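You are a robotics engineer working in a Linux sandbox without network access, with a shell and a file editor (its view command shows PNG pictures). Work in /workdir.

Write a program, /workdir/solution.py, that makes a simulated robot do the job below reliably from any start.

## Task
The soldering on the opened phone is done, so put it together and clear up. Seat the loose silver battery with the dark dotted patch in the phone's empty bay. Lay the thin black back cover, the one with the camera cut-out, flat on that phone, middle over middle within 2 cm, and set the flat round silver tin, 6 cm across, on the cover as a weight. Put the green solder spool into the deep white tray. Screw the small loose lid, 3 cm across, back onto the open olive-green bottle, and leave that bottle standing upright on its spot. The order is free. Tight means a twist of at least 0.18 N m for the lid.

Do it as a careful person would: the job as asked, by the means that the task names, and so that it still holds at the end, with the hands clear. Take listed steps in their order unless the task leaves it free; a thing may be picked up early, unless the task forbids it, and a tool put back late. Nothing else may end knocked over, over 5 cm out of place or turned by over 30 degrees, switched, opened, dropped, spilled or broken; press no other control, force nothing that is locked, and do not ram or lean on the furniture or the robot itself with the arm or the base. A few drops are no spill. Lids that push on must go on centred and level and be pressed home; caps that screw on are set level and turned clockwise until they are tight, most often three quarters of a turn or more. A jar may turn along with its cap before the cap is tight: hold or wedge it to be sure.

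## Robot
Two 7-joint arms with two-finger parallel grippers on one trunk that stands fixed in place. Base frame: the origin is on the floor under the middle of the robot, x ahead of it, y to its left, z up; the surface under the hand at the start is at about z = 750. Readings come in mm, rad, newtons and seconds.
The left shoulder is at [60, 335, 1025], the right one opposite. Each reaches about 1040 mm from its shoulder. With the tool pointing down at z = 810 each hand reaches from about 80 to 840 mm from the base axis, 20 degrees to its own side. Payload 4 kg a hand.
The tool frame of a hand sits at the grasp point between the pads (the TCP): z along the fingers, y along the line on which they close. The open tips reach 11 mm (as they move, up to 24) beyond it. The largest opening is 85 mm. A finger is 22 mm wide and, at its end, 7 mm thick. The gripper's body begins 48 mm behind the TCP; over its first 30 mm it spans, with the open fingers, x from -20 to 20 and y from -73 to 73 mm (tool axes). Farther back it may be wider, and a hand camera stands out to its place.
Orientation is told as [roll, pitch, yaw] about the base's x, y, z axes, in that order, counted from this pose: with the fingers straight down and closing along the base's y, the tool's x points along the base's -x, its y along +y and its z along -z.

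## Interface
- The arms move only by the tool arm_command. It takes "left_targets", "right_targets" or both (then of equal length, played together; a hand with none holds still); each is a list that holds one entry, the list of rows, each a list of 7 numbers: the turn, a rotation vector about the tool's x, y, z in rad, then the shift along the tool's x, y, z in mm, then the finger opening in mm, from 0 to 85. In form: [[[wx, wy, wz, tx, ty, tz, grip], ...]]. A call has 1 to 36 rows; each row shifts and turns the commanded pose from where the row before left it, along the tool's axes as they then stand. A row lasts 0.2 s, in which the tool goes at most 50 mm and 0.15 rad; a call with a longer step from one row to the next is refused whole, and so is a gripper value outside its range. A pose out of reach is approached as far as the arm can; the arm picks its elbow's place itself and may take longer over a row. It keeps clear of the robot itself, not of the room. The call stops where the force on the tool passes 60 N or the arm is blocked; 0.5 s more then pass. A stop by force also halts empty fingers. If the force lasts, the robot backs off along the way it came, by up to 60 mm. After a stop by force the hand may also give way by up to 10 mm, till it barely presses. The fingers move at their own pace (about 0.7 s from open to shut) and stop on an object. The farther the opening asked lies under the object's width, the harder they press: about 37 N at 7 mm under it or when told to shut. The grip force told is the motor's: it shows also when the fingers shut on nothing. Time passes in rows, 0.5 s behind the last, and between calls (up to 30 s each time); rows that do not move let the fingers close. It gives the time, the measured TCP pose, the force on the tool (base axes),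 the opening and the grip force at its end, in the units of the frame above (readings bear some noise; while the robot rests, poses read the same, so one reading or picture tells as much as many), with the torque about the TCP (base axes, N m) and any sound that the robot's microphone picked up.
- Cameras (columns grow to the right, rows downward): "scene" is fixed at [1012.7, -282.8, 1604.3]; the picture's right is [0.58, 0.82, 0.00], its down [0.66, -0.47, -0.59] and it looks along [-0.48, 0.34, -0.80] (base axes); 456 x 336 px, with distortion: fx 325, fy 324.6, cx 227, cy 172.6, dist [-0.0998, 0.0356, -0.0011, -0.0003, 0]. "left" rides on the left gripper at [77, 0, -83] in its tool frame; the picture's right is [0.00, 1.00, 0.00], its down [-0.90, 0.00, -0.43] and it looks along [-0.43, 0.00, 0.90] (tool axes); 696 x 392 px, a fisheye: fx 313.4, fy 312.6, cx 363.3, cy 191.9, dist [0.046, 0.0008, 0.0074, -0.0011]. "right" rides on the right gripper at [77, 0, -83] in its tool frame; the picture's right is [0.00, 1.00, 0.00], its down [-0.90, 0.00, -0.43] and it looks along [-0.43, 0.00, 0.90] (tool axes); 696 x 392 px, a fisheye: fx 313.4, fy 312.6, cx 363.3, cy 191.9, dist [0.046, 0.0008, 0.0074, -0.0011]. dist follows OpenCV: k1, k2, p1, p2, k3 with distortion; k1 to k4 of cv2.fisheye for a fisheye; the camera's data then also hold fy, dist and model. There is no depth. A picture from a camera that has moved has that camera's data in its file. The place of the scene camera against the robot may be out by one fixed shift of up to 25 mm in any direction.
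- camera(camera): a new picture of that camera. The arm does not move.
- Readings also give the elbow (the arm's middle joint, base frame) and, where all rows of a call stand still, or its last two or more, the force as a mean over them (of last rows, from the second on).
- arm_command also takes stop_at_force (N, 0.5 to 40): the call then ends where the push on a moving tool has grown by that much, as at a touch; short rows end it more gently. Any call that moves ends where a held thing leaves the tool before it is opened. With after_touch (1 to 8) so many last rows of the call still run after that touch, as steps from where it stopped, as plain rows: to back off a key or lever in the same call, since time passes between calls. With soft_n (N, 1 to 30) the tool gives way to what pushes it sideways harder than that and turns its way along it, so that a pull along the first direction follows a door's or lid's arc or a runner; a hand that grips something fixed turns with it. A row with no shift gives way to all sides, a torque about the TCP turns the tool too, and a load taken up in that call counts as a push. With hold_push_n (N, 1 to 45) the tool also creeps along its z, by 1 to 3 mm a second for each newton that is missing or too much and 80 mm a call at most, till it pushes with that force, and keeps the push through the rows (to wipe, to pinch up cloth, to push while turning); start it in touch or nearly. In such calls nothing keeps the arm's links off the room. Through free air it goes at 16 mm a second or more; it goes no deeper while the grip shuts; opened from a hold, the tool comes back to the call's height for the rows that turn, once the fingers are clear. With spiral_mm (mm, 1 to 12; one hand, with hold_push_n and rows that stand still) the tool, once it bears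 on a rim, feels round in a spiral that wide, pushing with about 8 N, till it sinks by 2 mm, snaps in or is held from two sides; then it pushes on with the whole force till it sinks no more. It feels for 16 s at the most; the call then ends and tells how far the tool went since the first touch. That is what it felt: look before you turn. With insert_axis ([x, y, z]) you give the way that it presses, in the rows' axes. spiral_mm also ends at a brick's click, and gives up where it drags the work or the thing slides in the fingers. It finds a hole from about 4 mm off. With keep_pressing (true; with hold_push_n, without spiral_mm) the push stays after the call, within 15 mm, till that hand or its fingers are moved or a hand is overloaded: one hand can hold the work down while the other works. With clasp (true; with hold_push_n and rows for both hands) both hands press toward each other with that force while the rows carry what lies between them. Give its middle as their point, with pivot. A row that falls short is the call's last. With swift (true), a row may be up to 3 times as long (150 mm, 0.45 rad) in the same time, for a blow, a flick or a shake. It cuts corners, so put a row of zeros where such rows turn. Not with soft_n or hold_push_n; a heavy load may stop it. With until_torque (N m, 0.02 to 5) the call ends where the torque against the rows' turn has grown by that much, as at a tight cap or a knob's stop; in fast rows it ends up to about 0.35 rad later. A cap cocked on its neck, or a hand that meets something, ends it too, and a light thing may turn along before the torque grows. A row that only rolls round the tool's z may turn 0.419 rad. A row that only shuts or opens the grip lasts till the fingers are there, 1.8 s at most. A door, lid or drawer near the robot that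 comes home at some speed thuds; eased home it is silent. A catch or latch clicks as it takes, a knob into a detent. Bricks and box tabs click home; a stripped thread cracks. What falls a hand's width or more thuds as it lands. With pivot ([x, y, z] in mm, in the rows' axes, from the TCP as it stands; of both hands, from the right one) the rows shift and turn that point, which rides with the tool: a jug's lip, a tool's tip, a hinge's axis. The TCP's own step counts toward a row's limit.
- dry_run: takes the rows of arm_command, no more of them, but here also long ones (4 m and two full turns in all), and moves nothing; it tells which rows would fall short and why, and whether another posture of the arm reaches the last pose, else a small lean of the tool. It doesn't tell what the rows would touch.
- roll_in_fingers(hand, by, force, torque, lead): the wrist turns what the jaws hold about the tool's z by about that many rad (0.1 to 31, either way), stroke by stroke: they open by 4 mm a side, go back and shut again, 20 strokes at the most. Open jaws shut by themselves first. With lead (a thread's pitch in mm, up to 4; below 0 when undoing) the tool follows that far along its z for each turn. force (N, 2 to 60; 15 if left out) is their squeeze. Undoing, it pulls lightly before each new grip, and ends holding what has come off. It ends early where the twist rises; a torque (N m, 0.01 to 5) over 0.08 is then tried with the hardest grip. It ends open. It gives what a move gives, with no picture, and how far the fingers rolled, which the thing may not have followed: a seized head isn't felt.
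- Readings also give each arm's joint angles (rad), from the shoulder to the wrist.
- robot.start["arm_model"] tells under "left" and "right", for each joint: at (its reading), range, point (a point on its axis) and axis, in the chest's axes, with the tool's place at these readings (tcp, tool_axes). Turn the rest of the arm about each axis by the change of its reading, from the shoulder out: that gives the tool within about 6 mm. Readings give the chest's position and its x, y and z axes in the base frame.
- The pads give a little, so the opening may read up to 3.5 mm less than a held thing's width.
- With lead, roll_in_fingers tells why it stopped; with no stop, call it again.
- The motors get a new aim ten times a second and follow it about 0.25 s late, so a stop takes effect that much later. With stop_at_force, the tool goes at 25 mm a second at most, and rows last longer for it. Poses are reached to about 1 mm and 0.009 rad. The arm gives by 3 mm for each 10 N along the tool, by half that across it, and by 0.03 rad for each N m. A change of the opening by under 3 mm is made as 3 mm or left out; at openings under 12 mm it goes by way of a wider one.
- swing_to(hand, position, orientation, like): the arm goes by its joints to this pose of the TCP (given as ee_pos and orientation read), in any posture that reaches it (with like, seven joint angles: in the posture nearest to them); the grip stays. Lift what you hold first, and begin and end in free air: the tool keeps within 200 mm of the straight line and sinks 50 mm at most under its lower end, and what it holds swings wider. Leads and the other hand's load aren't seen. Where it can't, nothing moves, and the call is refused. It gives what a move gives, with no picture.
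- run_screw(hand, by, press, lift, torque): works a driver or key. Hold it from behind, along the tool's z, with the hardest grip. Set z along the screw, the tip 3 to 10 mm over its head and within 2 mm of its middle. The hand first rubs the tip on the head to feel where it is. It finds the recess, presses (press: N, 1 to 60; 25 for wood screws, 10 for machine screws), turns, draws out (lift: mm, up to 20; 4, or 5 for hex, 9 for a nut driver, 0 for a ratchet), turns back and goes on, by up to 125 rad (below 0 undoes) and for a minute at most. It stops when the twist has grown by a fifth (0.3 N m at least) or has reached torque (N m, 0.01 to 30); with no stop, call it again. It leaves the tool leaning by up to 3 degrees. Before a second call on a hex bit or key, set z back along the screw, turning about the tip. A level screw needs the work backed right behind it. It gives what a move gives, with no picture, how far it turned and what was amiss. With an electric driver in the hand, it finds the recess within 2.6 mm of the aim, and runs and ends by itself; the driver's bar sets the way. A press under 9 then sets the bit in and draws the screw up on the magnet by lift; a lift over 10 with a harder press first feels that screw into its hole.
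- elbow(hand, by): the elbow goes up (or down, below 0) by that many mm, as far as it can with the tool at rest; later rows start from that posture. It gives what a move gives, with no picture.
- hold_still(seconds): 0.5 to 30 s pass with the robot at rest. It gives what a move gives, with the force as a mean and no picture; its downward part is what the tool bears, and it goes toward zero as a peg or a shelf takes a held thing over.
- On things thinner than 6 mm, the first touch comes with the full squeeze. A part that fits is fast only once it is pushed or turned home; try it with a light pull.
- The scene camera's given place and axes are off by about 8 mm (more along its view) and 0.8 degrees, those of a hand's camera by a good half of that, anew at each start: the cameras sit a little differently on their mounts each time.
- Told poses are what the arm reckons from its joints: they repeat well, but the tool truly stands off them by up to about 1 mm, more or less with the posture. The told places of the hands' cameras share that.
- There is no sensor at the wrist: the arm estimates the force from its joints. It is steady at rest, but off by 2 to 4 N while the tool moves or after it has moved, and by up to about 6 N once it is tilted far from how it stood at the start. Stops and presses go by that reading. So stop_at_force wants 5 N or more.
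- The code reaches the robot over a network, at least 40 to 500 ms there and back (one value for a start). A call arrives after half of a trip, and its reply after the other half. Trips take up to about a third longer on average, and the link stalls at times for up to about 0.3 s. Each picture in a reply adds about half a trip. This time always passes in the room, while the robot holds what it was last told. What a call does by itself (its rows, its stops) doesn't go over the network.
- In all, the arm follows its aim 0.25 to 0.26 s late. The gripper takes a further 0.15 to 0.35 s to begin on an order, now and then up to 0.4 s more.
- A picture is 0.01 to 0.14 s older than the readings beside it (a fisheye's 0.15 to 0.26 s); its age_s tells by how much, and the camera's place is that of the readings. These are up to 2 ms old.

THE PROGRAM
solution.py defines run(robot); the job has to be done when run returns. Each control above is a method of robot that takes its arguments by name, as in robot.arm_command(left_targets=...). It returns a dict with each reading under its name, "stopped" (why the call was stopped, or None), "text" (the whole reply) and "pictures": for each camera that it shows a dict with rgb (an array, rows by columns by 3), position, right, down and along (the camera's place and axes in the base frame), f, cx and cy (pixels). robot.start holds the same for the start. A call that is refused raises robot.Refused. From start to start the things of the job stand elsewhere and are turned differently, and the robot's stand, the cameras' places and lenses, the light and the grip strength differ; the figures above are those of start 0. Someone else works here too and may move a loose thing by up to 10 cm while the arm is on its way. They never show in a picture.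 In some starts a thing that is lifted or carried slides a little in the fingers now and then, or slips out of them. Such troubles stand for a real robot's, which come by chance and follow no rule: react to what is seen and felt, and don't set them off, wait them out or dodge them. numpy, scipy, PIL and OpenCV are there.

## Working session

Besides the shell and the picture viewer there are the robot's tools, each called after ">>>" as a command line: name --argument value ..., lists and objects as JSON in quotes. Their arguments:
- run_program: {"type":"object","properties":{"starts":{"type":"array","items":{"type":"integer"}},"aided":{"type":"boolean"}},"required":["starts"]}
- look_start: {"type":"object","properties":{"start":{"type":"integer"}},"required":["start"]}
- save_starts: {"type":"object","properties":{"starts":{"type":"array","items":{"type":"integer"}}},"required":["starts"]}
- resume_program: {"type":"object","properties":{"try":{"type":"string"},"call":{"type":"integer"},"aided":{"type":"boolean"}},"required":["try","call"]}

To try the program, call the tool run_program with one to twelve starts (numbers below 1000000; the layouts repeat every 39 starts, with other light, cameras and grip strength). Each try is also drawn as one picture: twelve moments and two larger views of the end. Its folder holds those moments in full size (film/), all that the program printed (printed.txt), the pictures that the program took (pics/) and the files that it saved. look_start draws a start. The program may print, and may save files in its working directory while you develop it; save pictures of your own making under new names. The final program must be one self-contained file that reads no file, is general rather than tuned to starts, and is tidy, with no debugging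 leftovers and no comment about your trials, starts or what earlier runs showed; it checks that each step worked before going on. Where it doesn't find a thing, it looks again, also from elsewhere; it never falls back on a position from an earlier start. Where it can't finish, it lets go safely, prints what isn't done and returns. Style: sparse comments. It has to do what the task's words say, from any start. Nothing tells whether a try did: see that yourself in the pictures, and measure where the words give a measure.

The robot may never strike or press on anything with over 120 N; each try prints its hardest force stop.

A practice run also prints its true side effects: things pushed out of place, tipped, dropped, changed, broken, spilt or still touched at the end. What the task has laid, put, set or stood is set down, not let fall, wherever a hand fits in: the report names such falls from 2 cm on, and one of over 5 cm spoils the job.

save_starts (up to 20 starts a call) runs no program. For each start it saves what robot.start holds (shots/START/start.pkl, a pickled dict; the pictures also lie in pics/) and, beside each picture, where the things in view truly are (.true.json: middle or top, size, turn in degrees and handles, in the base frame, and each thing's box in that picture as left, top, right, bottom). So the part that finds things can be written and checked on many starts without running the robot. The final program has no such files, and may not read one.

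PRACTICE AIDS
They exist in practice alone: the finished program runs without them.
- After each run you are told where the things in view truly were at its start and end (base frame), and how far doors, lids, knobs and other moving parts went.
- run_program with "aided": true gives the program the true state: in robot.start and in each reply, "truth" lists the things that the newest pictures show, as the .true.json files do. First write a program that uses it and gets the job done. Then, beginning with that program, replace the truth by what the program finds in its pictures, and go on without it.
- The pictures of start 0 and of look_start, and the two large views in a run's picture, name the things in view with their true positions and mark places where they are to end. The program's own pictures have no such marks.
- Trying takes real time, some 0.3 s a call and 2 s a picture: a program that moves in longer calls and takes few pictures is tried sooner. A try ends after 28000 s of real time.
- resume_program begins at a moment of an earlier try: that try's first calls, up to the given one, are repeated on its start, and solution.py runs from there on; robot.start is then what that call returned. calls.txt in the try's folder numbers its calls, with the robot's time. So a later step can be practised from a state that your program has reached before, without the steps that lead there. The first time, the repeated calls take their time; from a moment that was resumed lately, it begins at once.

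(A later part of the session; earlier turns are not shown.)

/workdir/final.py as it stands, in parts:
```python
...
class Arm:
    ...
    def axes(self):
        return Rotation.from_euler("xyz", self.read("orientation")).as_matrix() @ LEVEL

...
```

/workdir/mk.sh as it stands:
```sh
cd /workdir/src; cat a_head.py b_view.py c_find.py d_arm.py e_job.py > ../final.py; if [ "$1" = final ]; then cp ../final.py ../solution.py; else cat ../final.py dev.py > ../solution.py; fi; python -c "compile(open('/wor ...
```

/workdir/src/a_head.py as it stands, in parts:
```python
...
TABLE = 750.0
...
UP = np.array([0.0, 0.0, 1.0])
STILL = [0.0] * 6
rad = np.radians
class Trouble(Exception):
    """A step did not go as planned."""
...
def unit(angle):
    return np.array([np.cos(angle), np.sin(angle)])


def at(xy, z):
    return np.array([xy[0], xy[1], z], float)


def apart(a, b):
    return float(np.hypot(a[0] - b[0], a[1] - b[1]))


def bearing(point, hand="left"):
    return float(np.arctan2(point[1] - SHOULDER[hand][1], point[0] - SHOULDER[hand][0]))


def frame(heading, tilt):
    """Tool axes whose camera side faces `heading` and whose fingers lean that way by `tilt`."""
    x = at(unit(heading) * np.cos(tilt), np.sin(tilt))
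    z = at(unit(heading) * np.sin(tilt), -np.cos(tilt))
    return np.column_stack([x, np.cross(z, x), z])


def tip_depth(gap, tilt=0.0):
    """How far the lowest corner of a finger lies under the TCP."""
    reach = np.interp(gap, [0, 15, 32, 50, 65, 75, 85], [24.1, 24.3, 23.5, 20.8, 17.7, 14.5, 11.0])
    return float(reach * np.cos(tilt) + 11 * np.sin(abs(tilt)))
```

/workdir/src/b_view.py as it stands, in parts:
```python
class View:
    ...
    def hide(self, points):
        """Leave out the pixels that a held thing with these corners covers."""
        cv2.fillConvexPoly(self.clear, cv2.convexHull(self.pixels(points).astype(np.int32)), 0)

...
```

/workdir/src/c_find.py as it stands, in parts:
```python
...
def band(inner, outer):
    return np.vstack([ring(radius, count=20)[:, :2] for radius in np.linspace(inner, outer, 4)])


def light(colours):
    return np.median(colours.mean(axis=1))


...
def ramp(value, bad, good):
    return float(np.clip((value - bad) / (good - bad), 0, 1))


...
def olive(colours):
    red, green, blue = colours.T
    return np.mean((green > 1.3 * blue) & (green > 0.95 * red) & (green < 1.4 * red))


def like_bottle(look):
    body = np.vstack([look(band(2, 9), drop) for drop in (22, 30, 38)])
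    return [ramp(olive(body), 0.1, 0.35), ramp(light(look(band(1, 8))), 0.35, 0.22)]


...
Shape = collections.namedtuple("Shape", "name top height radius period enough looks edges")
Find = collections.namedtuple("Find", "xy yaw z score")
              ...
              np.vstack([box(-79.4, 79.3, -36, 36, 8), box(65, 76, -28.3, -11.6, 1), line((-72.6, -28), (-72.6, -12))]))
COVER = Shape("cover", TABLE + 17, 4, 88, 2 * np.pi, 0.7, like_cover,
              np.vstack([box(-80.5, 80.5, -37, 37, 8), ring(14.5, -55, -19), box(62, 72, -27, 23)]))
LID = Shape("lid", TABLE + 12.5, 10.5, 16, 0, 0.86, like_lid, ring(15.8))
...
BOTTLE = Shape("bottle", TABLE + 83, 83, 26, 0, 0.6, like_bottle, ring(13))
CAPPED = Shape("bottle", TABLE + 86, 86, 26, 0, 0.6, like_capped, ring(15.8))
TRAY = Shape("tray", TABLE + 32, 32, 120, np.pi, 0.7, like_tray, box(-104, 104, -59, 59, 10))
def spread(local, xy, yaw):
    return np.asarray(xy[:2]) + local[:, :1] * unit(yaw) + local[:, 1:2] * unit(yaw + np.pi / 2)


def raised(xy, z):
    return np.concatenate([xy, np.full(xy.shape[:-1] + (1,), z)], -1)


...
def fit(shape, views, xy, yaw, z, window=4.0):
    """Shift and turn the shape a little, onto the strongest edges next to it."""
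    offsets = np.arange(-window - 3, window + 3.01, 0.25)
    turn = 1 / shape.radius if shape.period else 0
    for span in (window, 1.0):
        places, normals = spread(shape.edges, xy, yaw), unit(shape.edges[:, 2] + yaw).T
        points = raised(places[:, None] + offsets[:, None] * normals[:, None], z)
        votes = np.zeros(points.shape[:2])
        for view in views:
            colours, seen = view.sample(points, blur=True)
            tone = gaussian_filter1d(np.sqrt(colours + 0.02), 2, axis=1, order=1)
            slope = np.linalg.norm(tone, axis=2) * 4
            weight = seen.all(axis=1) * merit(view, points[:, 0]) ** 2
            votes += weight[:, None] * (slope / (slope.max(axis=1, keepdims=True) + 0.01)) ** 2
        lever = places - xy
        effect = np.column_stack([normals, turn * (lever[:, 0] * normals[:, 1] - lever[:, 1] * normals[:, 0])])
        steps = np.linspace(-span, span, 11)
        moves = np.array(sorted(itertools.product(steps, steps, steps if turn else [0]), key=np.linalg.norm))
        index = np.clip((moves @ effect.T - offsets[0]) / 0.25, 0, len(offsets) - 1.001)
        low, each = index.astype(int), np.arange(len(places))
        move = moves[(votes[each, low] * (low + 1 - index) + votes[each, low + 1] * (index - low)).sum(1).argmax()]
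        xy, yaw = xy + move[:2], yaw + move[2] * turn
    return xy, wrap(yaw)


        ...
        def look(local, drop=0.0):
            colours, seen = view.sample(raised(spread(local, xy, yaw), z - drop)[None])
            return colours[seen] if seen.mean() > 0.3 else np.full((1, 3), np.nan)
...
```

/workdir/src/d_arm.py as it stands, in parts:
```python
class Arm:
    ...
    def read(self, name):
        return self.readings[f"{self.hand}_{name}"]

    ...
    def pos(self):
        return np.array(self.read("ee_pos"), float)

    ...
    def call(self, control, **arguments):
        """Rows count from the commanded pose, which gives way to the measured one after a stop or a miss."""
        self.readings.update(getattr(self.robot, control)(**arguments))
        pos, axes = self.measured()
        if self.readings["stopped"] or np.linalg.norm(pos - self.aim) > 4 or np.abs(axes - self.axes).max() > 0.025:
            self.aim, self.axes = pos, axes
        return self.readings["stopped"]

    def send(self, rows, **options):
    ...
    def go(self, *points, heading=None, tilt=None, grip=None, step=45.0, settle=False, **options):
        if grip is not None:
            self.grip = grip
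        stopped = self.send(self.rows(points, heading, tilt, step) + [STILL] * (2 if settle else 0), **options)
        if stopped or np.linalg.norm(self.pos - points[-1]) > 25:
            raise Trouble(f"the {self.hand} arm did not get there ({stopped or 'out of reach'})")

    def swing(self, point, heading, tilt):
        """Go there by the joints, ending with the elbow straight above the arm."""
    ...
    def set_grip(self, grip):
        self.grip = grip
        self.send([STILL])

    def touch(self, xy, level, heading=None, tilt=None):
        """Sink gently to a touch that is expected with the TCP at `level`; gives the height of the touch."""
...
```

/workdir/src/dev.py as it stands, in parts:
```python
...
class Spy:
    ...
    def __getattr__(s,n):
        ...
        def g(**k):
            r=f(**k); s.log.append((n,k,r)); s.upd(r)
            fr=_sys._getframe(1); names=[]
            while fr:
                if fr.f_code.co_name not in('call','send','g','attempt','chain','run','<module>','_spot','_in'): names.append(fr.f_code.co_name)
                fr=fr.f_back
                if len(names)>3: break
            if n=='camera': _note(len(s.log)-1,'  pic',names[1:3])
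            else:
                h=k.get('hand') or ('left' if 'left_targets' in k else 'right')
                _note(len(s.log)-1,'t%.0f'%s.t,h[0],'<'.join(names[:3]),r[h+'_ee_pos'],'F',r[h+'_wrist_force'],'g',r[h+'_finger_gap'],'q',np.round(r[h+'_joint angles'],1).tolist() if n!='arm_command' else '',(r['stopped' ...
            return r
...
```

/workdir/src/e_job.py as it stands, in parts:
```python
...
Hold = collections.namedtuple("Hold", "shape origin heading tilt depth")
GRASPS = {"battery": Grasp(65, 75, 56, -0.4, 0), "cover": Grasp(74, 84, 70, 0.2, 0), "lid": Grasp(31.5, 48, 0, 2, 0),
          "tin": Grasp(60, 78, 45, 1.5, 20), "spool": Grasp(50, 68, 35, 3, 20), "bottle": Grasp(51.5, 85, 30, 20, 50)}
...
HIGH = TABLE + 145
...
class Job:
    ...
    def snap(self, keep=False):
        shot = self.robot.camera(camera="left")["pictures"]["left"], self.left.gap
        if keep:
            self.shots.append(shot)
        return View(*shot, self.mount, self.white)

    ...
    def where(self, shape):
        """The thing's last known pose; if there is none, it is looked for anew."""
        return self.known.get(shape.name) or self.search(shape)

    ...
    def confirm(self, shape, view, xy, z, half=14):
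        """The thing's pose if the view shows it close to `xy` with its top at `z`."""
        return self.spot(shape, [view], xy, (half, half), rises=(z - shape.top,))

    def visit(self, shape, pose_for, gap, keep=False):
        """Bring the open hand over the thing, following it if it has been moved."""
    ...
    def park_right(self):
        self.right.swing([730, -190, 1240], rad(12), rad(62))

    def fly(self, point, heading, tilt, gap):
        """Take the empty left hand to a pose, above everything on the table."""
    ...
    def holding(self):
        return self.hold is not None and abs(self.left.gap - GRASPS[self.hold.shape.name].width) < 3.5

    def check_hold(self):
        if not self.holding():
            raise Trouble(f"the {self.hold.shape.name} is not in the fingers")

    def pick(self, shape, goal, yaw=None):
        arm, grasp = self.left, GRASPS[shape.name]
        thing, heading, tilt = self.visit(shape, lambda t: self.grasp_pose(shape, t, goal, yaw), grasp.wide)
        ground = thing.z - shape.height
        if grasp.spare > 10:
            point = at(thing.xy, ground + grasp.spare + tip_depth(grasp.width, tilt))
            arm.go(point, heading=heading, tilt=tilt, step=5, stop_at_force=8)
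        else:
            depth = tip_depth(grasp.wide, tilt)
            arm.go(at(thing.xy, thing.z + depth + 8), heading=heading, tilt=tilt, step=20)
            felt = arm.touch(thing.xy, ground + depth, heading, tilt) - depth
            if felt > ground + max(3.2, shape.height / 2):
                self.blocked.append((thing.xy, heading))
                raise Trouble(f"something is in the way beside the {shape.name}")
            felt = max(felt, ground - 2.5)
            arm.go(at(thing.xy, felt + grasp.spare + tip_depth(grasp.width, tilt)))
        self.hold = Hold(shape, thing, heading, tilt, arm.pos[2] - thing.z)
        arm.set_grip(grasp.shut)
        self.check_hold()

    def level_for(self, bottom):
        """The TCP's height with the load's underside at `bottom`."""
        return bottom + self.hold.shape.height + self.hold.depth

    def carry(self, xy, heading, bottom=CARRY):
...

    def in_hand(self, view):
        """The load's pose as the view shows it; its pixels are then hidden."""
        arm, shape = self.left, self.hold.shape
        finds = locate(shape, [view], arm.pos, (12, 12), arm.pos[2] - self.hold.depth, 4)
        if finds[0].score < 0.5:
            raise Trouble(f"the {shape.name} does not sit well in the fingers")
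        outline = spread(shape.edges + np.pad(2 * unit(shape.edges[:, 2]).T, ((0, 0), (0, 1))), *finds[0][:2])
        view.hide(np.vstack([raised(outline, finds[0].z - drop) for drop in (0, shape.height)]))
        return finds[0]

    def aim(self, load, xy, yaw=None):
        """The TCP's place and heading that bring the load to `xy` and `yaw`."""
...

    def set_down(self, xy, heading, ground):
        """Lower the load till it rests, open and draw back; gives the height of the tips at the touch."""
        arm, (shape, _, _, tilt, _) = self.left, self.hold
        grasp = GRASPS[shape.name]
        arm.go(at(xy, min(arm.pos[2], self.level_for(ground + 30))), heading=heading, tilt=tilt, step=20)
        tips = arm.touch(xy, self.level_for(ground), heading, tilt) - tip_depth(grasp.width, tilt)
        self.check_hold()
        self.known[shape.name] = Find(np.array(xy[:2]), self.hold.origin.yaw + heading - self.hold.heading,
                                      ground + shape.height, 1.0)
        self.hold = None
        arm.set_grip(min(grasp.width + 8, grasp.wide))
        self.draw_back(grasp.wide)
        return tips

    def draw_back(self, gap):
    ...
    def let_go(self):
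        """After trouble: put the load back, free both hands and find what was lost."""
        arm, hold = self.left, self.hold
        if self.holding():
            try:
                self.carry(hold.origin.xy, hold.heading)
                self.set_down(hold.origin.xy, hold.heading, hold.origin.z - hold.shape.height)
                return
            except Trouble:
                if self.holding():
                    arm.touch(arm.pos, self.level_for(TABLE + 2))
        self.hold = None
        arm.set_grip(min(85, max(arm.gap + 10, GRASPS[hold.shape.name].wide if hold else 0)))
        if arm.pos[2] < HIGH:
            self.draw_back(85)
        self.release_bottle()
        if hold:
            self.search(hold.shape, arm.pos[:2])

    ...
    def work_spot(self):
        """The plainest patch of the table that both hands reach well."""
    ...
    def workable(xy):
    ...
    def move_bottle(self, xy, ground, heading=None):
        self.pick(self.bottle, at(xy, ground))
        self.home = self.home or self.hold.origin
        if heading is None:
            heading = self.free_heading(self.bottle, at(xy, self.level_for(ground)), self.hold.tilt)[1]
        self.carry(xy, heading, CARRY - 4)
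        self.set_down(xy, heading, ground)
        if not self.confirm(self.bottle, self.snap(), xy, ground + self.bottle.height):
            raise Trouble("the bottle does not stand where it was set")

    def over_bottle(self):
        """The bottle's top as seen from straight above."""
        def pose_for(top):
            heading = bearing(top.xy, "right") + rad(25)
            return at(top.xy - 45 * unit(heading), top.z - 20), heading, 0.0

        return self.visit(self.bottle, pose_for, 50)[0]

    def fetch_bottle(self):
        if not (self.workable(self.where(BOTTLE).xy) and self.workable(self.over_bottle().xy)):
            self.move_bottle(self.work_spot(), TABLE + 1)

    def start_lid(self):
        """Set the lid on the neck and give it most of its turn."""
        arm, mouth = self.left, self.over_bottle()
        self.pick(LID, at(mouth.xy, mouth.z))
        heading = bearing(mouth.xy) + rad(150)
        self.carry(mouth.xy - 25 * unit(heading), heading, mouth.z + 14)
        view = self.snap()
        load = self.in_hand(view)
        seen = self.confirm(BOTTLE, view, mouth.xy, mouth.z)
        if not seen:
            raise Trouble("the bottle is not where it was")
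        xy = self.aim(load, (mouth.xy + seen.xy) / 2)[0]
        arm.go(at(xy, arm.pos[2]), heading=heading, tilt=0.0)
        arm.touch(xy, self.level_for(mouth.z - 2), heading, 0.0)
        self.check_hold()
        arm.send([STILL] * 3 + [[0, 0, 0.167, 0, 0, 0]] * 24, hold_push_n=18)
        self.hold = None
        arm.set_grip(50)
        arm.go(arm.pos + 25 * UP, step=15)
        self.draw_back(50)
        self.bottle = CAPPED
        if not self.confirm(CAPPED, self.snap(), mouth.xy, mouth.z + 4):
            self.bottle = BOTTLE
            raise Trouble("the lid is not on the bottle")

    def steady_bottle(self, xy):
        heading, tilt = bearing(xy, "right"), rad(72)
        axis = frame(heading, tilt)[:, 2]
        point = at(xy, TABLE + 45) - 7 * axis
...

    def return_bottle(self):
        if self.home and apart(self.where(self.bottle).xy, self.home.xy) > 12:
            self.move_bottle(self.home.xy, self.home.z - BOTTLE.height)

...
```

```bash
cd /workdir; python - <<'E'
s=open('src/c_find.py').read()
s=s.replace('''    body = np.vstack([look(band(2, 9), drop) for drop in (22, 30, 38)])
    return [ramp(olive(body), 0.1, 0.35), ramp(light(look(band(1, 8))), 0.35, 0.22)]''','''    return [ramp(olive(look(band(19, 24), 30)), 0.1, 0.3), ramp(light(look(band(1, 8))), 0.4, 0.26)]''')
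s=s.replace('COVER = Shape("cover", TABLE + 17, 4,','COVER = Shape("cover", TABLE + 15.5, 2.5,')
s=s.replace('CAPPED = Shape("bottle", TABLE + 86, 86,','CAPPED = Shape("bottle", TABLE + 86.5, 86.5,')
s=s.replace('''    """Shift and turn the shape a little, onto the strongest edges next to it."""
    offsets = np.arange(-window - 3, window + 3.01, 0.25)
    turn = 1 / shape.radius if shape.period else 0
''','''    """Shift the shape a little onto the strongest edges next to it; a round one may swell, another turn."""
    offsets = np.arange(-window - 3, window + 3.01, 0.25)
    turn, swell = 1 / shape.radius if shape.period else 0, 0.0
''')
s=s.replace('''        points = raised(places[:, None] + offsets[:, None] * normals[:, None], z)''','''        points = raised(places[:, None] + (offsets[:, None] + swell) * normals[:, None], z)''')
s=s.replace('''        effect = np.column_stack([normals, turn * (lever[:, 0] * normals[:, 1] - lever[:, 1] * normals[:, 0])])
        steps = np.linspace(-span, span, 11)
        moves = np.array(sorted(itertools.product(steps, steps, steps if turn else [0]), key=np.linalg.norm))
''','''        third = turn * (lever[:, 0] * normals[:, 1] - lever[:, 1] * normals[:, 0]) if turn else np.full(len(lever), 0.3)
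        effect, steps = np.column_stack([normals, third]), np.linspace(-span, span, 11)
        moves = np.array(sorted(itertools.product(steps, repeat=3), key=np.linalg.norm))
''')
s=s.replace('''        xy, yaw = xy + move[:2], yaw + move[2] * turn''','''        xy, yaw, swell = xy + move[:2], yaw + move[2] * turn, 0.0 if turn else 0.3 * move[2]''')
open('src/c_find.py','w').write(s)

s=open('src/e_job.py').read()
s=s.replace('''            depth = tip_depth(grasp.wide, tilt)
            arm.go(at(thing.xy, thing.z + depth + 8)''','''            depth = tip_depth(arm.gap, tilt)
            arm.go(at(thing.xy, thing.z + depth + 8)''')
s=s.replace('''        self.hold = Hold(shape, thing, heading, tilt, arm.pos[2] - thing.z)
        arm.set_grip(grasp.shut)
''','''        arm.set_grip(grasp.shut)
        self.hold = Hold(shape, thing, heading, tilt, arm.pos[2] - thing.z)
''')
s=s.replace('''        outline = spread(shape.edges + np.pad(2 * unit(shape.edges[:, 2]).T, ((0, 0), (0, 1))), *finds[0][:2])
        view.hide(np.vstack([raised(outline, finds[0].z - drop) for drop in (0, shape.height)]))
        return finds[0]''','''        ahead = unit(arm.heading)
        load = finds[0]._replace(xy=arm.pos[:2] + ahead * (ahead @ (finds[0].xy - arm.pos[:2])))
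        outline = spread(shape.edges[:, :2] + 2 * unit(shape.edges[:, 2]).T, load.xy, load.yaw)
        view.hide(np.vstack([raised(outline, load.z - drop) for drop in (0, shape.height)]))
        return load''')
s=s.replace('''        tips = arm.touch(xy, self.level_for(ground), heading, tilt) - tip_depth(grasp.width, tilt)
        self.check_hold()
        self.known[shape.name] = Find(np.array(xy[:2]), self.hold.origin.yaw + heading - self.hold.heading,
                                      ground + shape.height, 1.0)''','''        level = arm.touch(xy, self.level_for(ground), heading, tilt)
        self.check_hold()
        self.known[shape.name] = Find(np.array(xy[:2]), self.hold.origin.yaw + heading - self.hold.heading,
                                      level - self.hold.depth, 1.0)''')
s=s.replace("        return tips\n","        return level - tip_depth(grasp.width, tilt)\n")
s=s.replace("self.snap(), xy, ground + self.bottle.height)","self.snap(), xy, self.known[\"bottle\"].z)")
s=s.replace('''        arm, hold = self.left, self.hold
        if self.holding():
            try:''','''        arm, hold = self.left, self.hold
        self.release_bottle()
        if self.holding():
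            try:''')
s=s.replace('''            self.draw_back(85)
        self.release_bottle()
''','''            self.draw_back(85)
''')
a=s.index("    def over_bottle"); b=s.index("    def return_bottle")
s=s[:a]+'''    def over_bottle(self):
        """The bottle's top as seen from straight above."""
        def pose_for(top):
            heading = bearing(top.xy, "right") + rad(25)
            return at(top.xy - 55 * unit(heading), top.z - 20), heading, 0.0

        return self.visit(self.bottle, pose_for, 50)[0]

    def fetch_bottle(self):
        if not (self.workable(self.where(BOTTLE).xy) and self.workable(self.over_bottle().xy)):
            self.move_bottle(self.work_spot(), TABLE + 1)

    def beside_bottle(self):
        """Where the left hand leaves room for the right one, and a heading that keeps the cameras apart."""
        xy = self.known["bottle"].xy
        return xy + 150 * unit(bearing(xy, "right") + np.pi / 2), bearing(xy, "right") + rad(25)

    def steady_bottle(self):
        xy = self.known["bottle"].xy
        heading, tilt = bearing(xy, "right"), rad(72)
        axis = frame(heading, tilt)[:, 2]
        point = at(xy, TABLE + 45) - 7 * axis
        self.right.swing(point - 100 * axis + 130 * UP, heading, tilt)
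        self.right.go(point - 70 * axis, heading=heading, tilt=tilt, grip=85)
        self.right.go(point, step=15)
        self.right.set_grip(30)
        if abs(self.right.gap - GRASPS["bottle"].width) > 4:
            raise Trouble("the right hand did not get hold of the bottle")

    def release_bottle(self):
        left, right = self.left, self.right
        if right.pos[2] > HIGH + 100:
            return
        if not self.holding():
            left.set_grip(max(left.gap, 50))
        if "bottle" in self.known:
            left.go(at(left.aim, HIGH), step=15)
            left.go(at(self.beside_bottle()[0], HIGH))
        right.set_grip(85)
        back = right.aim - 75 * right.axes[:, 2]
        right.go(back, back + 130 * UP, step=25)
        self.park_right()

    def start_lid(self):
        """With the right hand on the bottle, set the lid down onto the start of the thread."""
        arm, mouth = self.left, self.over_bottle()
        self.pick(LID, at(mouth.xy, mouth.z))
        aside, heading = self.beside_bottle()
        self.carry(aside, heading, mouth.z + 18)
        self.steady_bottle()
        arm.go(at(mouth.xy - 55 * unit(heading), arm.aim[2] + 10), step=30, settle=True)
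        view = self.snap()
        load = self.in_hand(view)
        mouth = self.confirm(BOTTLE, view, mouth.xy, mouth.z)
        if not mouth:
            raise Trouble("the bottle's mouth is not where it was")
        xy, rim = self.aim(load, mouth.xy)[0], self.level_for(mouth.z)
        for shift in ((0, 0), (2, 0), (-2, 0), (0, 2), (0, -2)):
            arm.go(at(xy + shift, rim + 12), step=20)
            self.check_hold()
            if arm.touch(xy + shift, rim - 3) > rim - 3.3:
                arm.send([STILL] * 3, hold_push_n=10, spiral_mm=5)
            if arm.pos[2] < rim - 3.3:
                self.hold, self.bottle = None, CAPPED
                self.known["bottle"] = mouth._replace(z=mouth.z + 3.5)
                return
            arm.go(arm.pos + 15 * UP, step=10)
        raise Trouble("the lid does not find the thread")

    def regrip_lid(self):
        arm, top = self.left, self.over_bottle()
        aside, heading = self.beside_bottle()
        self.fly(at(aside, HIGH), heading, 0.0, 50)
        self.steady_bottle()
        arm.go(at(top.xy, HIGH), at(top.xy, top.z + 35), step=30)
        arm.go(at(top.xy, top.z - 7 + tip_depth(32)), step=3, stop_at_force=8)

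    def tighten_lid(self):
        arm = self.left
        if self.right.pos[2] > HIGH:
            self.regrip_lid()
        for _ in range(5):
            arm.call("roll_in_fingers", hand="left", by=6.0, force=20, torque=0.3, lead=3)
            if "torque asked for" in (arm.readings["stopped"] or "") and abs(arm.readings["fingers rolled"]) < 0.2:
                break
        else:
            raise Trouble("the lid does not come tight")
        self.release_bottle()

'''+s[b:]
open('src/e_job.py','w').write(s)
s=open('src/dev.py').read().replace("r.get('fingers rolled',''))","r.get('fingers rolled',''),r.get('strokes',''))").replace("'_spot','_in'","'_run_code','_run_module_as_main'")
open('src/dev.py','w').write(s)
E
python t4.py lid tin spool bottle | cut -c1-120 | awk 'NR%2==0 || /==/'; sh mk.sh
```

```text
== lid
start27/ | 0.97 d(  1.1   0.3   0.0) next 0.69 [ 659 -163] | 0.97 d(  0.8   0.2   0.0) next 0.57 [495 -22]
start29/ | 0.99 d( -1.8  -0.5   0.0) next 0.73 [591   5] | 0.98 d( -1.3   0.0   0.0) next 0.65 [457 133]
start41/ | 0.98 d( -1.3   0.6   0.0) next 0.67 [350  78] | 0.97 d( -0.7   0.8   0.0) next 0.55 [443 246]
start58/ | 0.96 d(  1.0   0.5   0.0) next 0.76 [643  52] | 0.97 d(  0.8   0.6   0.0) next 0.65 [445  28]
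start72/ | 0.97 d( -0.8   1.0   0.0) next 0.75 [642   1] | 0.97 d( -0.7   1.1   0.0) next 0.65 [479 143]
start9/l | 0.98 d( -0.6   1.4   0.0) next 0.68 [ 607 -158] | 0.98 d( -0.5   1.9   0.0) next 0.56 [511 169]
== alcohol pad tin
start6/l | 0.87 d( -1.0   1.4   0.0) next 0.08 [981 153] | 0.96 d(  0.4   1.1   0.0) next 0.28 [858 300]
start40/ | 0.89 d( -2.0   1.3   0.0) next 0.00 [386  20] | 0.96 d( -1.3   0.8   0.0) next 0.35 [720 288]
start43/ | 0.77 d( -2.2  -4.0   0.0) next 0.55 [538 -82] | 0.96 d(  1.9  -2.6   0.0) next 0.26 [1001  319]
start62/ | 0.88 d( -0.3   1.3   0.0) next 0.48 [494 -80] | 0.96 d(  0.8   1.1   0.0) next 0.23 [957 322]
start77/ | 0.97 d(  1.0   0.1   0.0) next 0.00 [415 238] | 0.98 d(  1.3   0.5   0.0) next 0.34 [776 263]
0.8 s each
== solder spool
start27/ | 0.98 d(  1.3   0.1   0.0) next 0.00 [ 682 -304] | 0.98 d(  1.7   0.4   0.0) next 0.00 [464  47]
start29/ | 0.98 d( -1.4  -0.3   0.0) next 0.00 [ 587 -304] | 0.98 d( -1.5   0.0   0.0) next 0.00 [580  17]
start41/ | 0.98 d( -1.1   0.6   0.0) next 0.10 [683 220] | 0.98 d( -0.9   1.0   0.0) next 0.00 [568 165]
start58/ | 0.96 d(  1.1   0.4   0.0) next 0.09 [713 114] | 0.98 d(  1.3   0.6   0.0) next 0.00 [316 176]
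start72/ | 0.99 d( -0.5   0.7   0.0) next 0.02 [498 144] | 0.98 d( -0.4   1.1   0.0) next 0.00 [407  63]
start9/l | 0.98 d( -0.1   0.9   0.0) next 0.00 [ 636 -302] | 0.98 d(  0.0   1.3   0.0) next 0.00 [409  64]
== flux bottle
start6/l | 0.98 d(  0.2   1.4   0.0) next 0.00 [ 878 -328] | 0.98 d(  0.0   1.3   0.0) next 0.23 [851 227]
start40/ | 0.97 d( -1.1   0.8   0.0) next 0.00 [397  57] | 0.98 d( -1.1   1.5   0.0) next 0.55 [817  55]
start43/ | 0.97 d(  0.9  -2.3   0.0) next 0.00 [437  90] | 0.98 d(  1.1  -2.6   0.0) next 0.14 [773 154]
start62/ | 0.95 d(  0.7   1.1   0.0) next 0.00 [399  90] | 0.97 d(  0.6   1.3   0.0) next 0.07 [831 144]
start77/ | 0.97 d(  0.8   0.5   0.0) next 0.00 [1046  126] | 0.96 d(  1.5   0.4   0.0) next 0.31 [706 167]
0.6 s each
1045 ../final.py
```

>>> run_program --starts '[0,1,2,3]' --aided true

```text
start 0: the program ran to its end; ended at 604 s after 293 calls; force stops 0; side effects: none; picture: runs/021_start0/film.png
truly, at the start (base frame, mm): phone battery middle [564.0, 221.0, 754.0], turned -90.0 degrees; phone battery bay top [374.0, -55.0, 755.0], turned -90.0 degrees; back cover middle [500.0, 53.0, 765.0], turned -85.0 degrees; opened phone middle [374.0, -37.0, 756.0], turned -90.0 degrees; alcohol pad tin middle [870.0, 209.0, 757.0], turned -20.0 degrees; solder spool middle [480.0, 192.0, 765.0], turned -114.0 degrees; white tray top [679.0, -183.0, 753.0], turned -90.0 degrees; flux bottle middle [701.0, -1.0, 791.0], turned -90.0 degrees; lamp head middle [421.0, -280.0, 1115.0], turned to -0.0 degrees (shut 0.0, open 50.0); crumpled tissue middle [504.0, -122.0, 763.0]; opening pick middle [451.0, -104.0, 753.0], turned -123.0 degrees; gooseneck lamp middle [461.0, -331.0, 947.0], turned -90.0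 degrees; silicone repair mat middle [457.0, -77.0, 753.0], turned -90.0 degrees; tweezers middle [420.0, -178.0, 755.0], turned -130.0 degrees; tweezers leg middle [428.0, -175.0, 755.0], turned to -0.0 degrees (shut 0.0, open 4.0); precision screwdriver middle [409.0, -183.0, 762.0], turned 15.0 degrees
truly, at the end (base frame, mm): phone battery bay top [374.0, -55.0, 755.0], turned -90.0 degrees; back cover middle [374.0, -37.0, 762.0], turned -89.0 degrees; opened phone middle [374.0, -37.0, 756.0], turned -90.0 degrees; alcohol pad tin middle [373.0, -34.0, 770.0], turned -60.0 degrees; solder spool middle [676.0, -183.0, 767.0], turned -65.0 degrees; white tray top [679.0, -183.0, 753.0], turned -90.0 degrees; flux bottle middle [701.0, -2.0, 791.0], turned -93.0 degrees; desolder wick reel middle [593.0, 50.0, 766.0], turned -80.0 degrees; rosin pot middle [579.0, -32.0, 758.0], turned -90.0 degrees; board holder middle [565.0, 74.0, 764.0], turned -90.0 degrees; sim card middle [568.0, -4.0, 753.0], turned -98.0 degrees; cap of the black glue tube middle [586.0, -109.0, 770.0], turned 26.0 degrees; phone case middle [462.0, 56.0, 758.0], turned -85.0 degrees; cleaning sponge middle [750.0, 200.0, 761.0]; black glue tube middle [587.0, -169.0, 765.0], turned 26.0 degrees; crumpled tissue middle [504.0, -122.0, 763.0]
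truly, parts that move: lamp head turns from 0 (shut) to 50 (open) degrees: -0 at the start, -0 to -0 on the way, -0 at the end; tweezers leg turns from 0 (shut) to 4 (open) degrees: -0 at the start, -0 to -0 on the way, -0 at the end; secondary mouse button turns from 0 (shut) to 2 (open) degrees: -0 at the start, -0 to -0 on the way, -0 at the end; mouse wheel turns from 0 (shut) to 360 (open) degrees: -0 at the start, -0 to -0 on the way, -0 at the end; primary mouse button turns from 0 (shut) to 2 (open) degrees: -0 at the start, -0 to -0 on the way, -0 at the end; holder jaw slides from 0 (shut) to 35 (open) mm: -0 at the start, -0 to -0 on the way, -0 at the end; heating plate switch slides from 0 (shut) to 8 (open) mm: -0 at the start, -0 to -0 on the way, -0 at the end; fan switch slides from 0 (shut) to 6 (open) mm: -0 at the start, -0 to -0 on the way, -0 at the end
seat_battery: the phone is not where it was
start_lid: the lid does not sit well in the fingers
start_lid: the lid does not sit well in the fingers
start_lid: the lid does not sit well in the fingers
start_lid: the lid does not sit well in the fingers
Not done: lid onto the bottle; lid tight
t 603.5

start 1: the program ran to its end; ended at 519 s after 293 calls; force stops 0; side effects: none; picture: runs/021_start1/film.png
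truly, at the start (base frame, mm): phone battery middle [539.0, 216.0, 754.0], turned -82.0 degrees; phone battery bay top [374.0, -55.0, 755.0], turned -90.0 degrees; back cover middle [500.0, 53.0, 765.0], turned -85.0 degrees; opened phone middle [374.0, -37.0, 756.0], turned -90.0 degrees; alcohol pad tin middle [649.0, 206.0, 757.0], turned 101.0 degrees; solder spool middle [431.0, 209.0, 765.0], turned 4.0 degrees; white tray top [679.0, -183.0, 753.0], turned -90.0 degrees; flux bottle middle [843.0, 47.0, 791.0], turned -82.0 degrees; lamp head middle [421.0, -280.0, 1115.0], turned to -0.0 degrees (shut 0.0, open 50.0); gooseneck lamp middle [461.0, -331.0, 947.0], turned -90.0 degrees; crumpled tissue middle [504.0, -122.0, 763.0]; white glue tube middle [553.0, -168.0, 763.0], turned -150.0 degrees; cap of the black glue tube middle [586.0, -109.0, 770.0], turned 26.0 degrees; black glue tube middle [587.0, -169.0, 765.0], turned 26.0 degrees; fan rotor middle [493.0, -258.0, 782.0], turned to 0.0 degrees (shut 0.0, open 360.0); cap of the white glue tube middle [552.0, -228.0, 767.0], turned -150.0 degrees
truly, at the end (base frame, mm): phone battery bay top [374.0, -56.0, 755.0], turned -90.0 degrees; back cover middle [374.0, -37.0, 762.0], turned -89.0 degrees; opened phone middle [374.0, -37.0, 756.0], turned -90.0 degrees; alcohol pad tin middle [373.0, -36.0, 770.0], turned 65.0 degrees; solder spool middle [674.0, -182.0, 767.0], turned 29.0 degrees; white tray top [679.0, -183.0, 753.0], turned -90.0 degrees; flux bottle middle [842.0, 44.0, 791.0], turned -85.0 degrees; lid middle [950.0, 100.0, 860.0], turned -90.0 degrees; alcohol bottle middle [950.0, 100.0, 806.0], turned -90.0 degrees; cleaning sponge middle [750.0, 200.0, 761.0]; small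 plastic cup middle [950.0, 0.0, 770.0], turned -90.0 degrees; desolder wick reel middle [593.0, 50.0, 766.0], turned -80.0 degrees; needle cap middle [961.0, 247.0, 798.0], turned -90.0 degrees; big plastic cup middle [950.0, -100.0, 785.0], turned -90.0 degrees; needle bottle middle [950.0, 230.0, 774.0], turned -90.0 degrees; board holder middle [565.0, 74.0, 764.0], turned -90.0 degrees
truly, parts that move: lamp head turns from 0 (shut) to 50 (open) degrees: -0 at the start, -0 to -0 on the way, -0 at the end; fan rotor turns from 0 (shut) to 360 (open) degrees: 0 at the start, 0 to 0 on the way, 0 at the end; mouse wheel turns from 0 (shut) to 360 (open) degrees: -0 at the start, -0 to -0 on the way, -0 at the end; secondary mouse button turns from 0 (shut) to 2 (open) degrees: -0 at the start, -0 to -0 on the way, -0 at the end; primary mouse button turns from 0 (shut) to 2 (open) degrees: -0 at the start, -0 to -0 on the way, -0 at the end; holder jaw slides from 0 (shut) to 35 (open) mm: -0 at the start, -0 to -0 on the way, -0 at the end; heating plate switch slides from 0 (shut) to 8 (open) mm: -0 at the start, -0 to -0 on the way, -0 at the end; fan switch slides from 0 (shut) to 6 (open) mm: -0 at the start, -0 to -0 on the way, -0 at the end
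seat_battery: the left arm did not get there (stopped in row 4 (left hand): the held thing left the tool; the commanded pose is now the measured one)
weigh_cover: the left arm did not get there (stopped in row 3 (left hand): the held thing left the tool; the commanded pose is now the measured one)
start_lid: the lid does not sit well in the fingers
start_lid: the lid does not sit well in the fingers
start_lid: the lid does not sit well in the fingers
start_lid: something is in the way beside the lid
Not done: lid onto the bottle; lid tight
t 519.4

start 2: the program ran to its end; ended at 595 s after 249 calls; force stops 0; side effects: none; picture: runs/021_start2/film.png
truly, at the start (base frame, mm): phone battery middle [547.0, 253.0, 754.0], turned 176.0 degrees; phone battery bay top [374.0, -5.0, 755.0], turned -90.0 degrees; back cover middle [500.0, 103.0, 765.0], turned -85.0 degrees; opened phone middle [374.0, 13.0, 756.0], turned -90.0 degrees; alcohol pad tin middle [687.0, 53.0, 757.0], turned 158.0 degrees; solder spool middle [447.0, 255.0, 765.0], turned 75.0 degrees; white tray top [778.0, -167.0, 753.0], turned -88.0 degrees; flux bottle middle [690.0, 227.0, 791.0], turned -172.0 degrees; lamp head middle [421.0, -230.0, 1115.0], turned to -0.0 degrees (shut 0.0, open 50.0); gooseneck lamp middle [461.0, -281.0, 947.0], turned -90.0 degrees; mouse wheel middle [404.0, 376.0, 777.0], turned to -0.0 degrees (shut 0.0, open 360.0); secondary mouse button middle [405.0, 359.0, 771.0], turned to -0.0 degrees (shut 0.0, open 2.0); primary mouse button middle [406.0, 393.0, 771.0], turned to -0.0 degrees (shut 0.0, open 2.0); fan rotor middle [493.0, -208.0, 782.0], turned to 0.0 degrees (shut 0.0, open 360.0); mouse pad middle [456.0, 315.0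, 751.0], turned -90.0 degrees; lamp switch middle [484.0, -281.0, 800.0], slid to -0.0 (shut 0.0, open 6.0)
truly, at the end (base frame, mm): phone battery middle [548.0, 251.0, 754.0], turned 177.0 degrees; phone battery bay top [374.0, -5.0, 755.0], turned -90.0 degrees; back cover middle [500.0, 103.0, 765.0], turned -85.0 degrees; opened phone middle [374.0, 13.0, 756.0], turned -90.0 degrees; alcohol pad tin middle [687.0, 53.0, 757.0], turned 158.0 degrees; solder spool middle [776.0, -163.0, 767.0], turned 132.0 degrees; white tray top [778.0, -167.0, 753.0], turned -88.0 degrees; flux bottle middle [693.0, 222.0, 791.0], turned 177.0 degrees; lid middle [693.0, 222.0, 831.0], turned 114.0 degrees; job sheet middle [464.0, 390.0, 752.0], its own corners [[405.0, 455.0, 750.0], [385.0, 352.0, 752.0], [522.0, 324.0, 752.0], [543.0, 427.0, 752.0]], 100% lying open; mouse pad middle [456.0, 315.0, 751.0], turned -90.0 degrees; cleaning sponge middle [750.0, 250.0, 761.0]; secondary mouse button middle [405.0, 359.0, 771.0], turned to -0.0 degrees (shut 0.0, open 2.0); toothbrush middle [755.0, 390.0, 758.0], turned -86.0 degrees; mouse wheel middle [404.0, 376.0, 777.0], turned to -0.0 degrees (shut 0.0, open 360.0); primary mouse button middle [406.0, 393.0, 771.0], turned to -0.0 degrees (shut 0.0, open 2.0)
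truly, parts that move: lamp head turns from 0 (shut) to 50 (open) degrees: -0 at the start, -0 to -0 on the way, -0 at the end; mouse wheel turns from 0 (shut) to 360 (open) degrees: -0 at the start, -0 to -0 on the way, -0 at the end; secondary mouse button turns from 0 (shut) to 2 (open) degrees: -0 at the start, -0 to -0 on the way, -0 at the end; primary mouse button turns from 0 (shut) to 2 (open) degrees: -0 at the start, -0 to -0 on the way, -0 at the end; fan rotor turns from 0 (shut) to 360 (open) degrees: 0 at the start, 0 to 0 on the way, 0 at the end; lamp switch slides from 0 (shut) to 6 (open) mm: -0 at the start, -0 to -0 on the way, -0 at the end; holder jaw slides from 0 (shut) to 35 (open) mm: -0 at the start, -0 to -0 on the way, -0 at the end; tweezers leg turns from 0 (shut) to 4 (open) degrees: -0 at the start, -0 to -0 on the way, -0 at the end
seat_battery: the left arm did not get there (stopped in row 3 (left hand): the held thing left the tool; the commanded pose is now the measured one)
seat_battery: the phone is not where it was
seat_battery: the phone is not where it was
seat_battery: the phone is not where it was
start_lid: the lid does not sit well in the fingers
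start_lid: the lid does not sit well in the fingers
tighten_lid: the lid does not come tight
Not done: battery into its bay; cover onto the phone; tin onto the cover
t 595.3

start 3: the program ran to its end; ended at 605 s after 366 calls; force stops 0; side effects: none; picture: runs/021_start3/film.png
truly, at the start (base frame, mm): phone battery middle [600.0, 230.0, 754.0], turned -90.0 degrees; phone battery bay top [424.0, -55.0, 755.0], turned -90.0 degrees; back cover middle [550.0, 53.0, 765.0], turned -85.0 degrees; opened phone middle [424.0, -37.0, 756.0], turned -90.0 degrees; alcohol pad tin middle [807.0, 124.0, 757.0], turned -71.0 degrees; solder spool middle [489.0, 213.0, 765.0], turned -89.0 degrees; white tray top [771.0, -150.0, 753.0], turned -105.0 degrees; flux bottle middle [876.0, 247.0, 791.0], turned -40.0 degrees; lamp head middle [471.0, -280.0, 1115.0], turned to -0.0 degrees (shut 0.0, open 50.0); secondary mouse button middle [455.0, 309.0, 771.0], turned to -0.0 degrees (shut 0.0, open 2.0); opening pick middle [501.0, -104.0, 753.0], turned -123.0 degrees; primary mouse button middle [456.0, 343.0, 771.0], turned to -0.0 degrees (shut 0.0, open 2.0); crumpled tissue middle [554.0, -122.0, 763.0]; silicone repair mat middle [507.0, -77.0, 753.0], turned -90.0 degrees; tweezers middle [470.0, -178.0, 755.0], turned -130.0 degrees; gooseneck lamp middle [511.0, -331.0, 947.0], turned -90.0 degrees
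truly, at the end (base frame, mm): phone battery middle [527.0, 128.0, 768.0], turned -95.0 degrees; phone battery bay top [424.0, -55.0, 755.0], turned -90.0 degrees; back cover middle [544.0, 53.0, 766.0], turned -88.0 degrees; opened phone middle [424.0, -37.0, 756.0], turned -90.0 degrees; alcohol pad tin middle [807.0, 124.0, 757.0], turned -71.0 degrees; solder spool middle [771.0, -149.0, 767.0], turned -73.0 degrees; white tray top [771.0, -150.0, 753.0], turned -105.0 degrees; flux bottle middle [877.0, 247.0, 791.0], turned -41.0 degrees; cleaning sponge middle [800.0, 200.0, 761.0]; toothbrush middle [805.0, 340.0, 758.0], turned -86.0 degrees; needle cap middle [1011.0, 247.0, 798.0], turned -90.0 degrees; needle bottle middle [1000.0, 230.0, 774.0], turned -90.0 degrees; lid middle [1000.0, 100.0, 860.0], turned -90.0 degrees; alcohol bottle middle [1000.0, 100.0, 806.0], turned -90.0 degrees; lid middle [601.0, 333.0, 757.0], turned 98.0 degrees; lamp head middle [471.0, -280.0, 1115.0], turned to -0.0 degrees (shut 0.0, open 50.0)
truly, parts that move: lamp head turns from 0 (shut) to 50 (open) degrees: -0 at the start, -0 to -0 on the way, -0 at the end; secondary mouse button turns from 0 (shut) to 2 (open) degrees: -0 at the start, -0 to -0 on the way, -0 at the end; primary mouse button turns from 0 (shut) to 2 (open) degrees: -0 at the start, -0 to -0 on the way, -0 at the end; mouse wheel turns from 0 (shut) to 360 (open) degrees: -0 at the start, -0 to -0 on the way, -0 at the end; holder jaw slides from 0 (shut) to 35 (open) mm: -0 at the start, -0 to -0 on the way, -0 at the end; heating plate switch slides from 0 (shut) to 8 (open) mm: -0 at the start, -0 to -0 on the way, -0 at the end; tweezers leg turns from 0 (shut) to 4 (open) degrees: -0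 at the start, -0 to -0 on the way, -0 at the end; board corner screw turns from 0 (shut) to 1080 (open) degrees: 0 at the start, 0 to 0 on the way, 0 at the end
seat_battery: the left arm did not get there (stopped in row 7 (left hand): the held thing left the tool; the commanded pose is now the measured one)
seat_battery: the battery could not be made out from close by
seat_battery: the battery could not be made out from close by
seat_battery: the battery could not be made out from close by
fetch_bottle: the left arm did not get there (stopped in row 3 (left hand): the held thing left the tool; the commanded pose is now the measured one)
start_lid: the lid does not sit well in the fingers
start_lid: the lid does not sit well in the fingers
start_lid: the lid does not sit well in the fingers
start_lid: the left arm did not get there (stopped in row 5 (left hand): the held thing left the tool; the commanded pose is now the measured one)
Not done: battery into its bay; cover onto the phone; tin onto the cover; lid onto the bottle; lid tight
t 605.2
```

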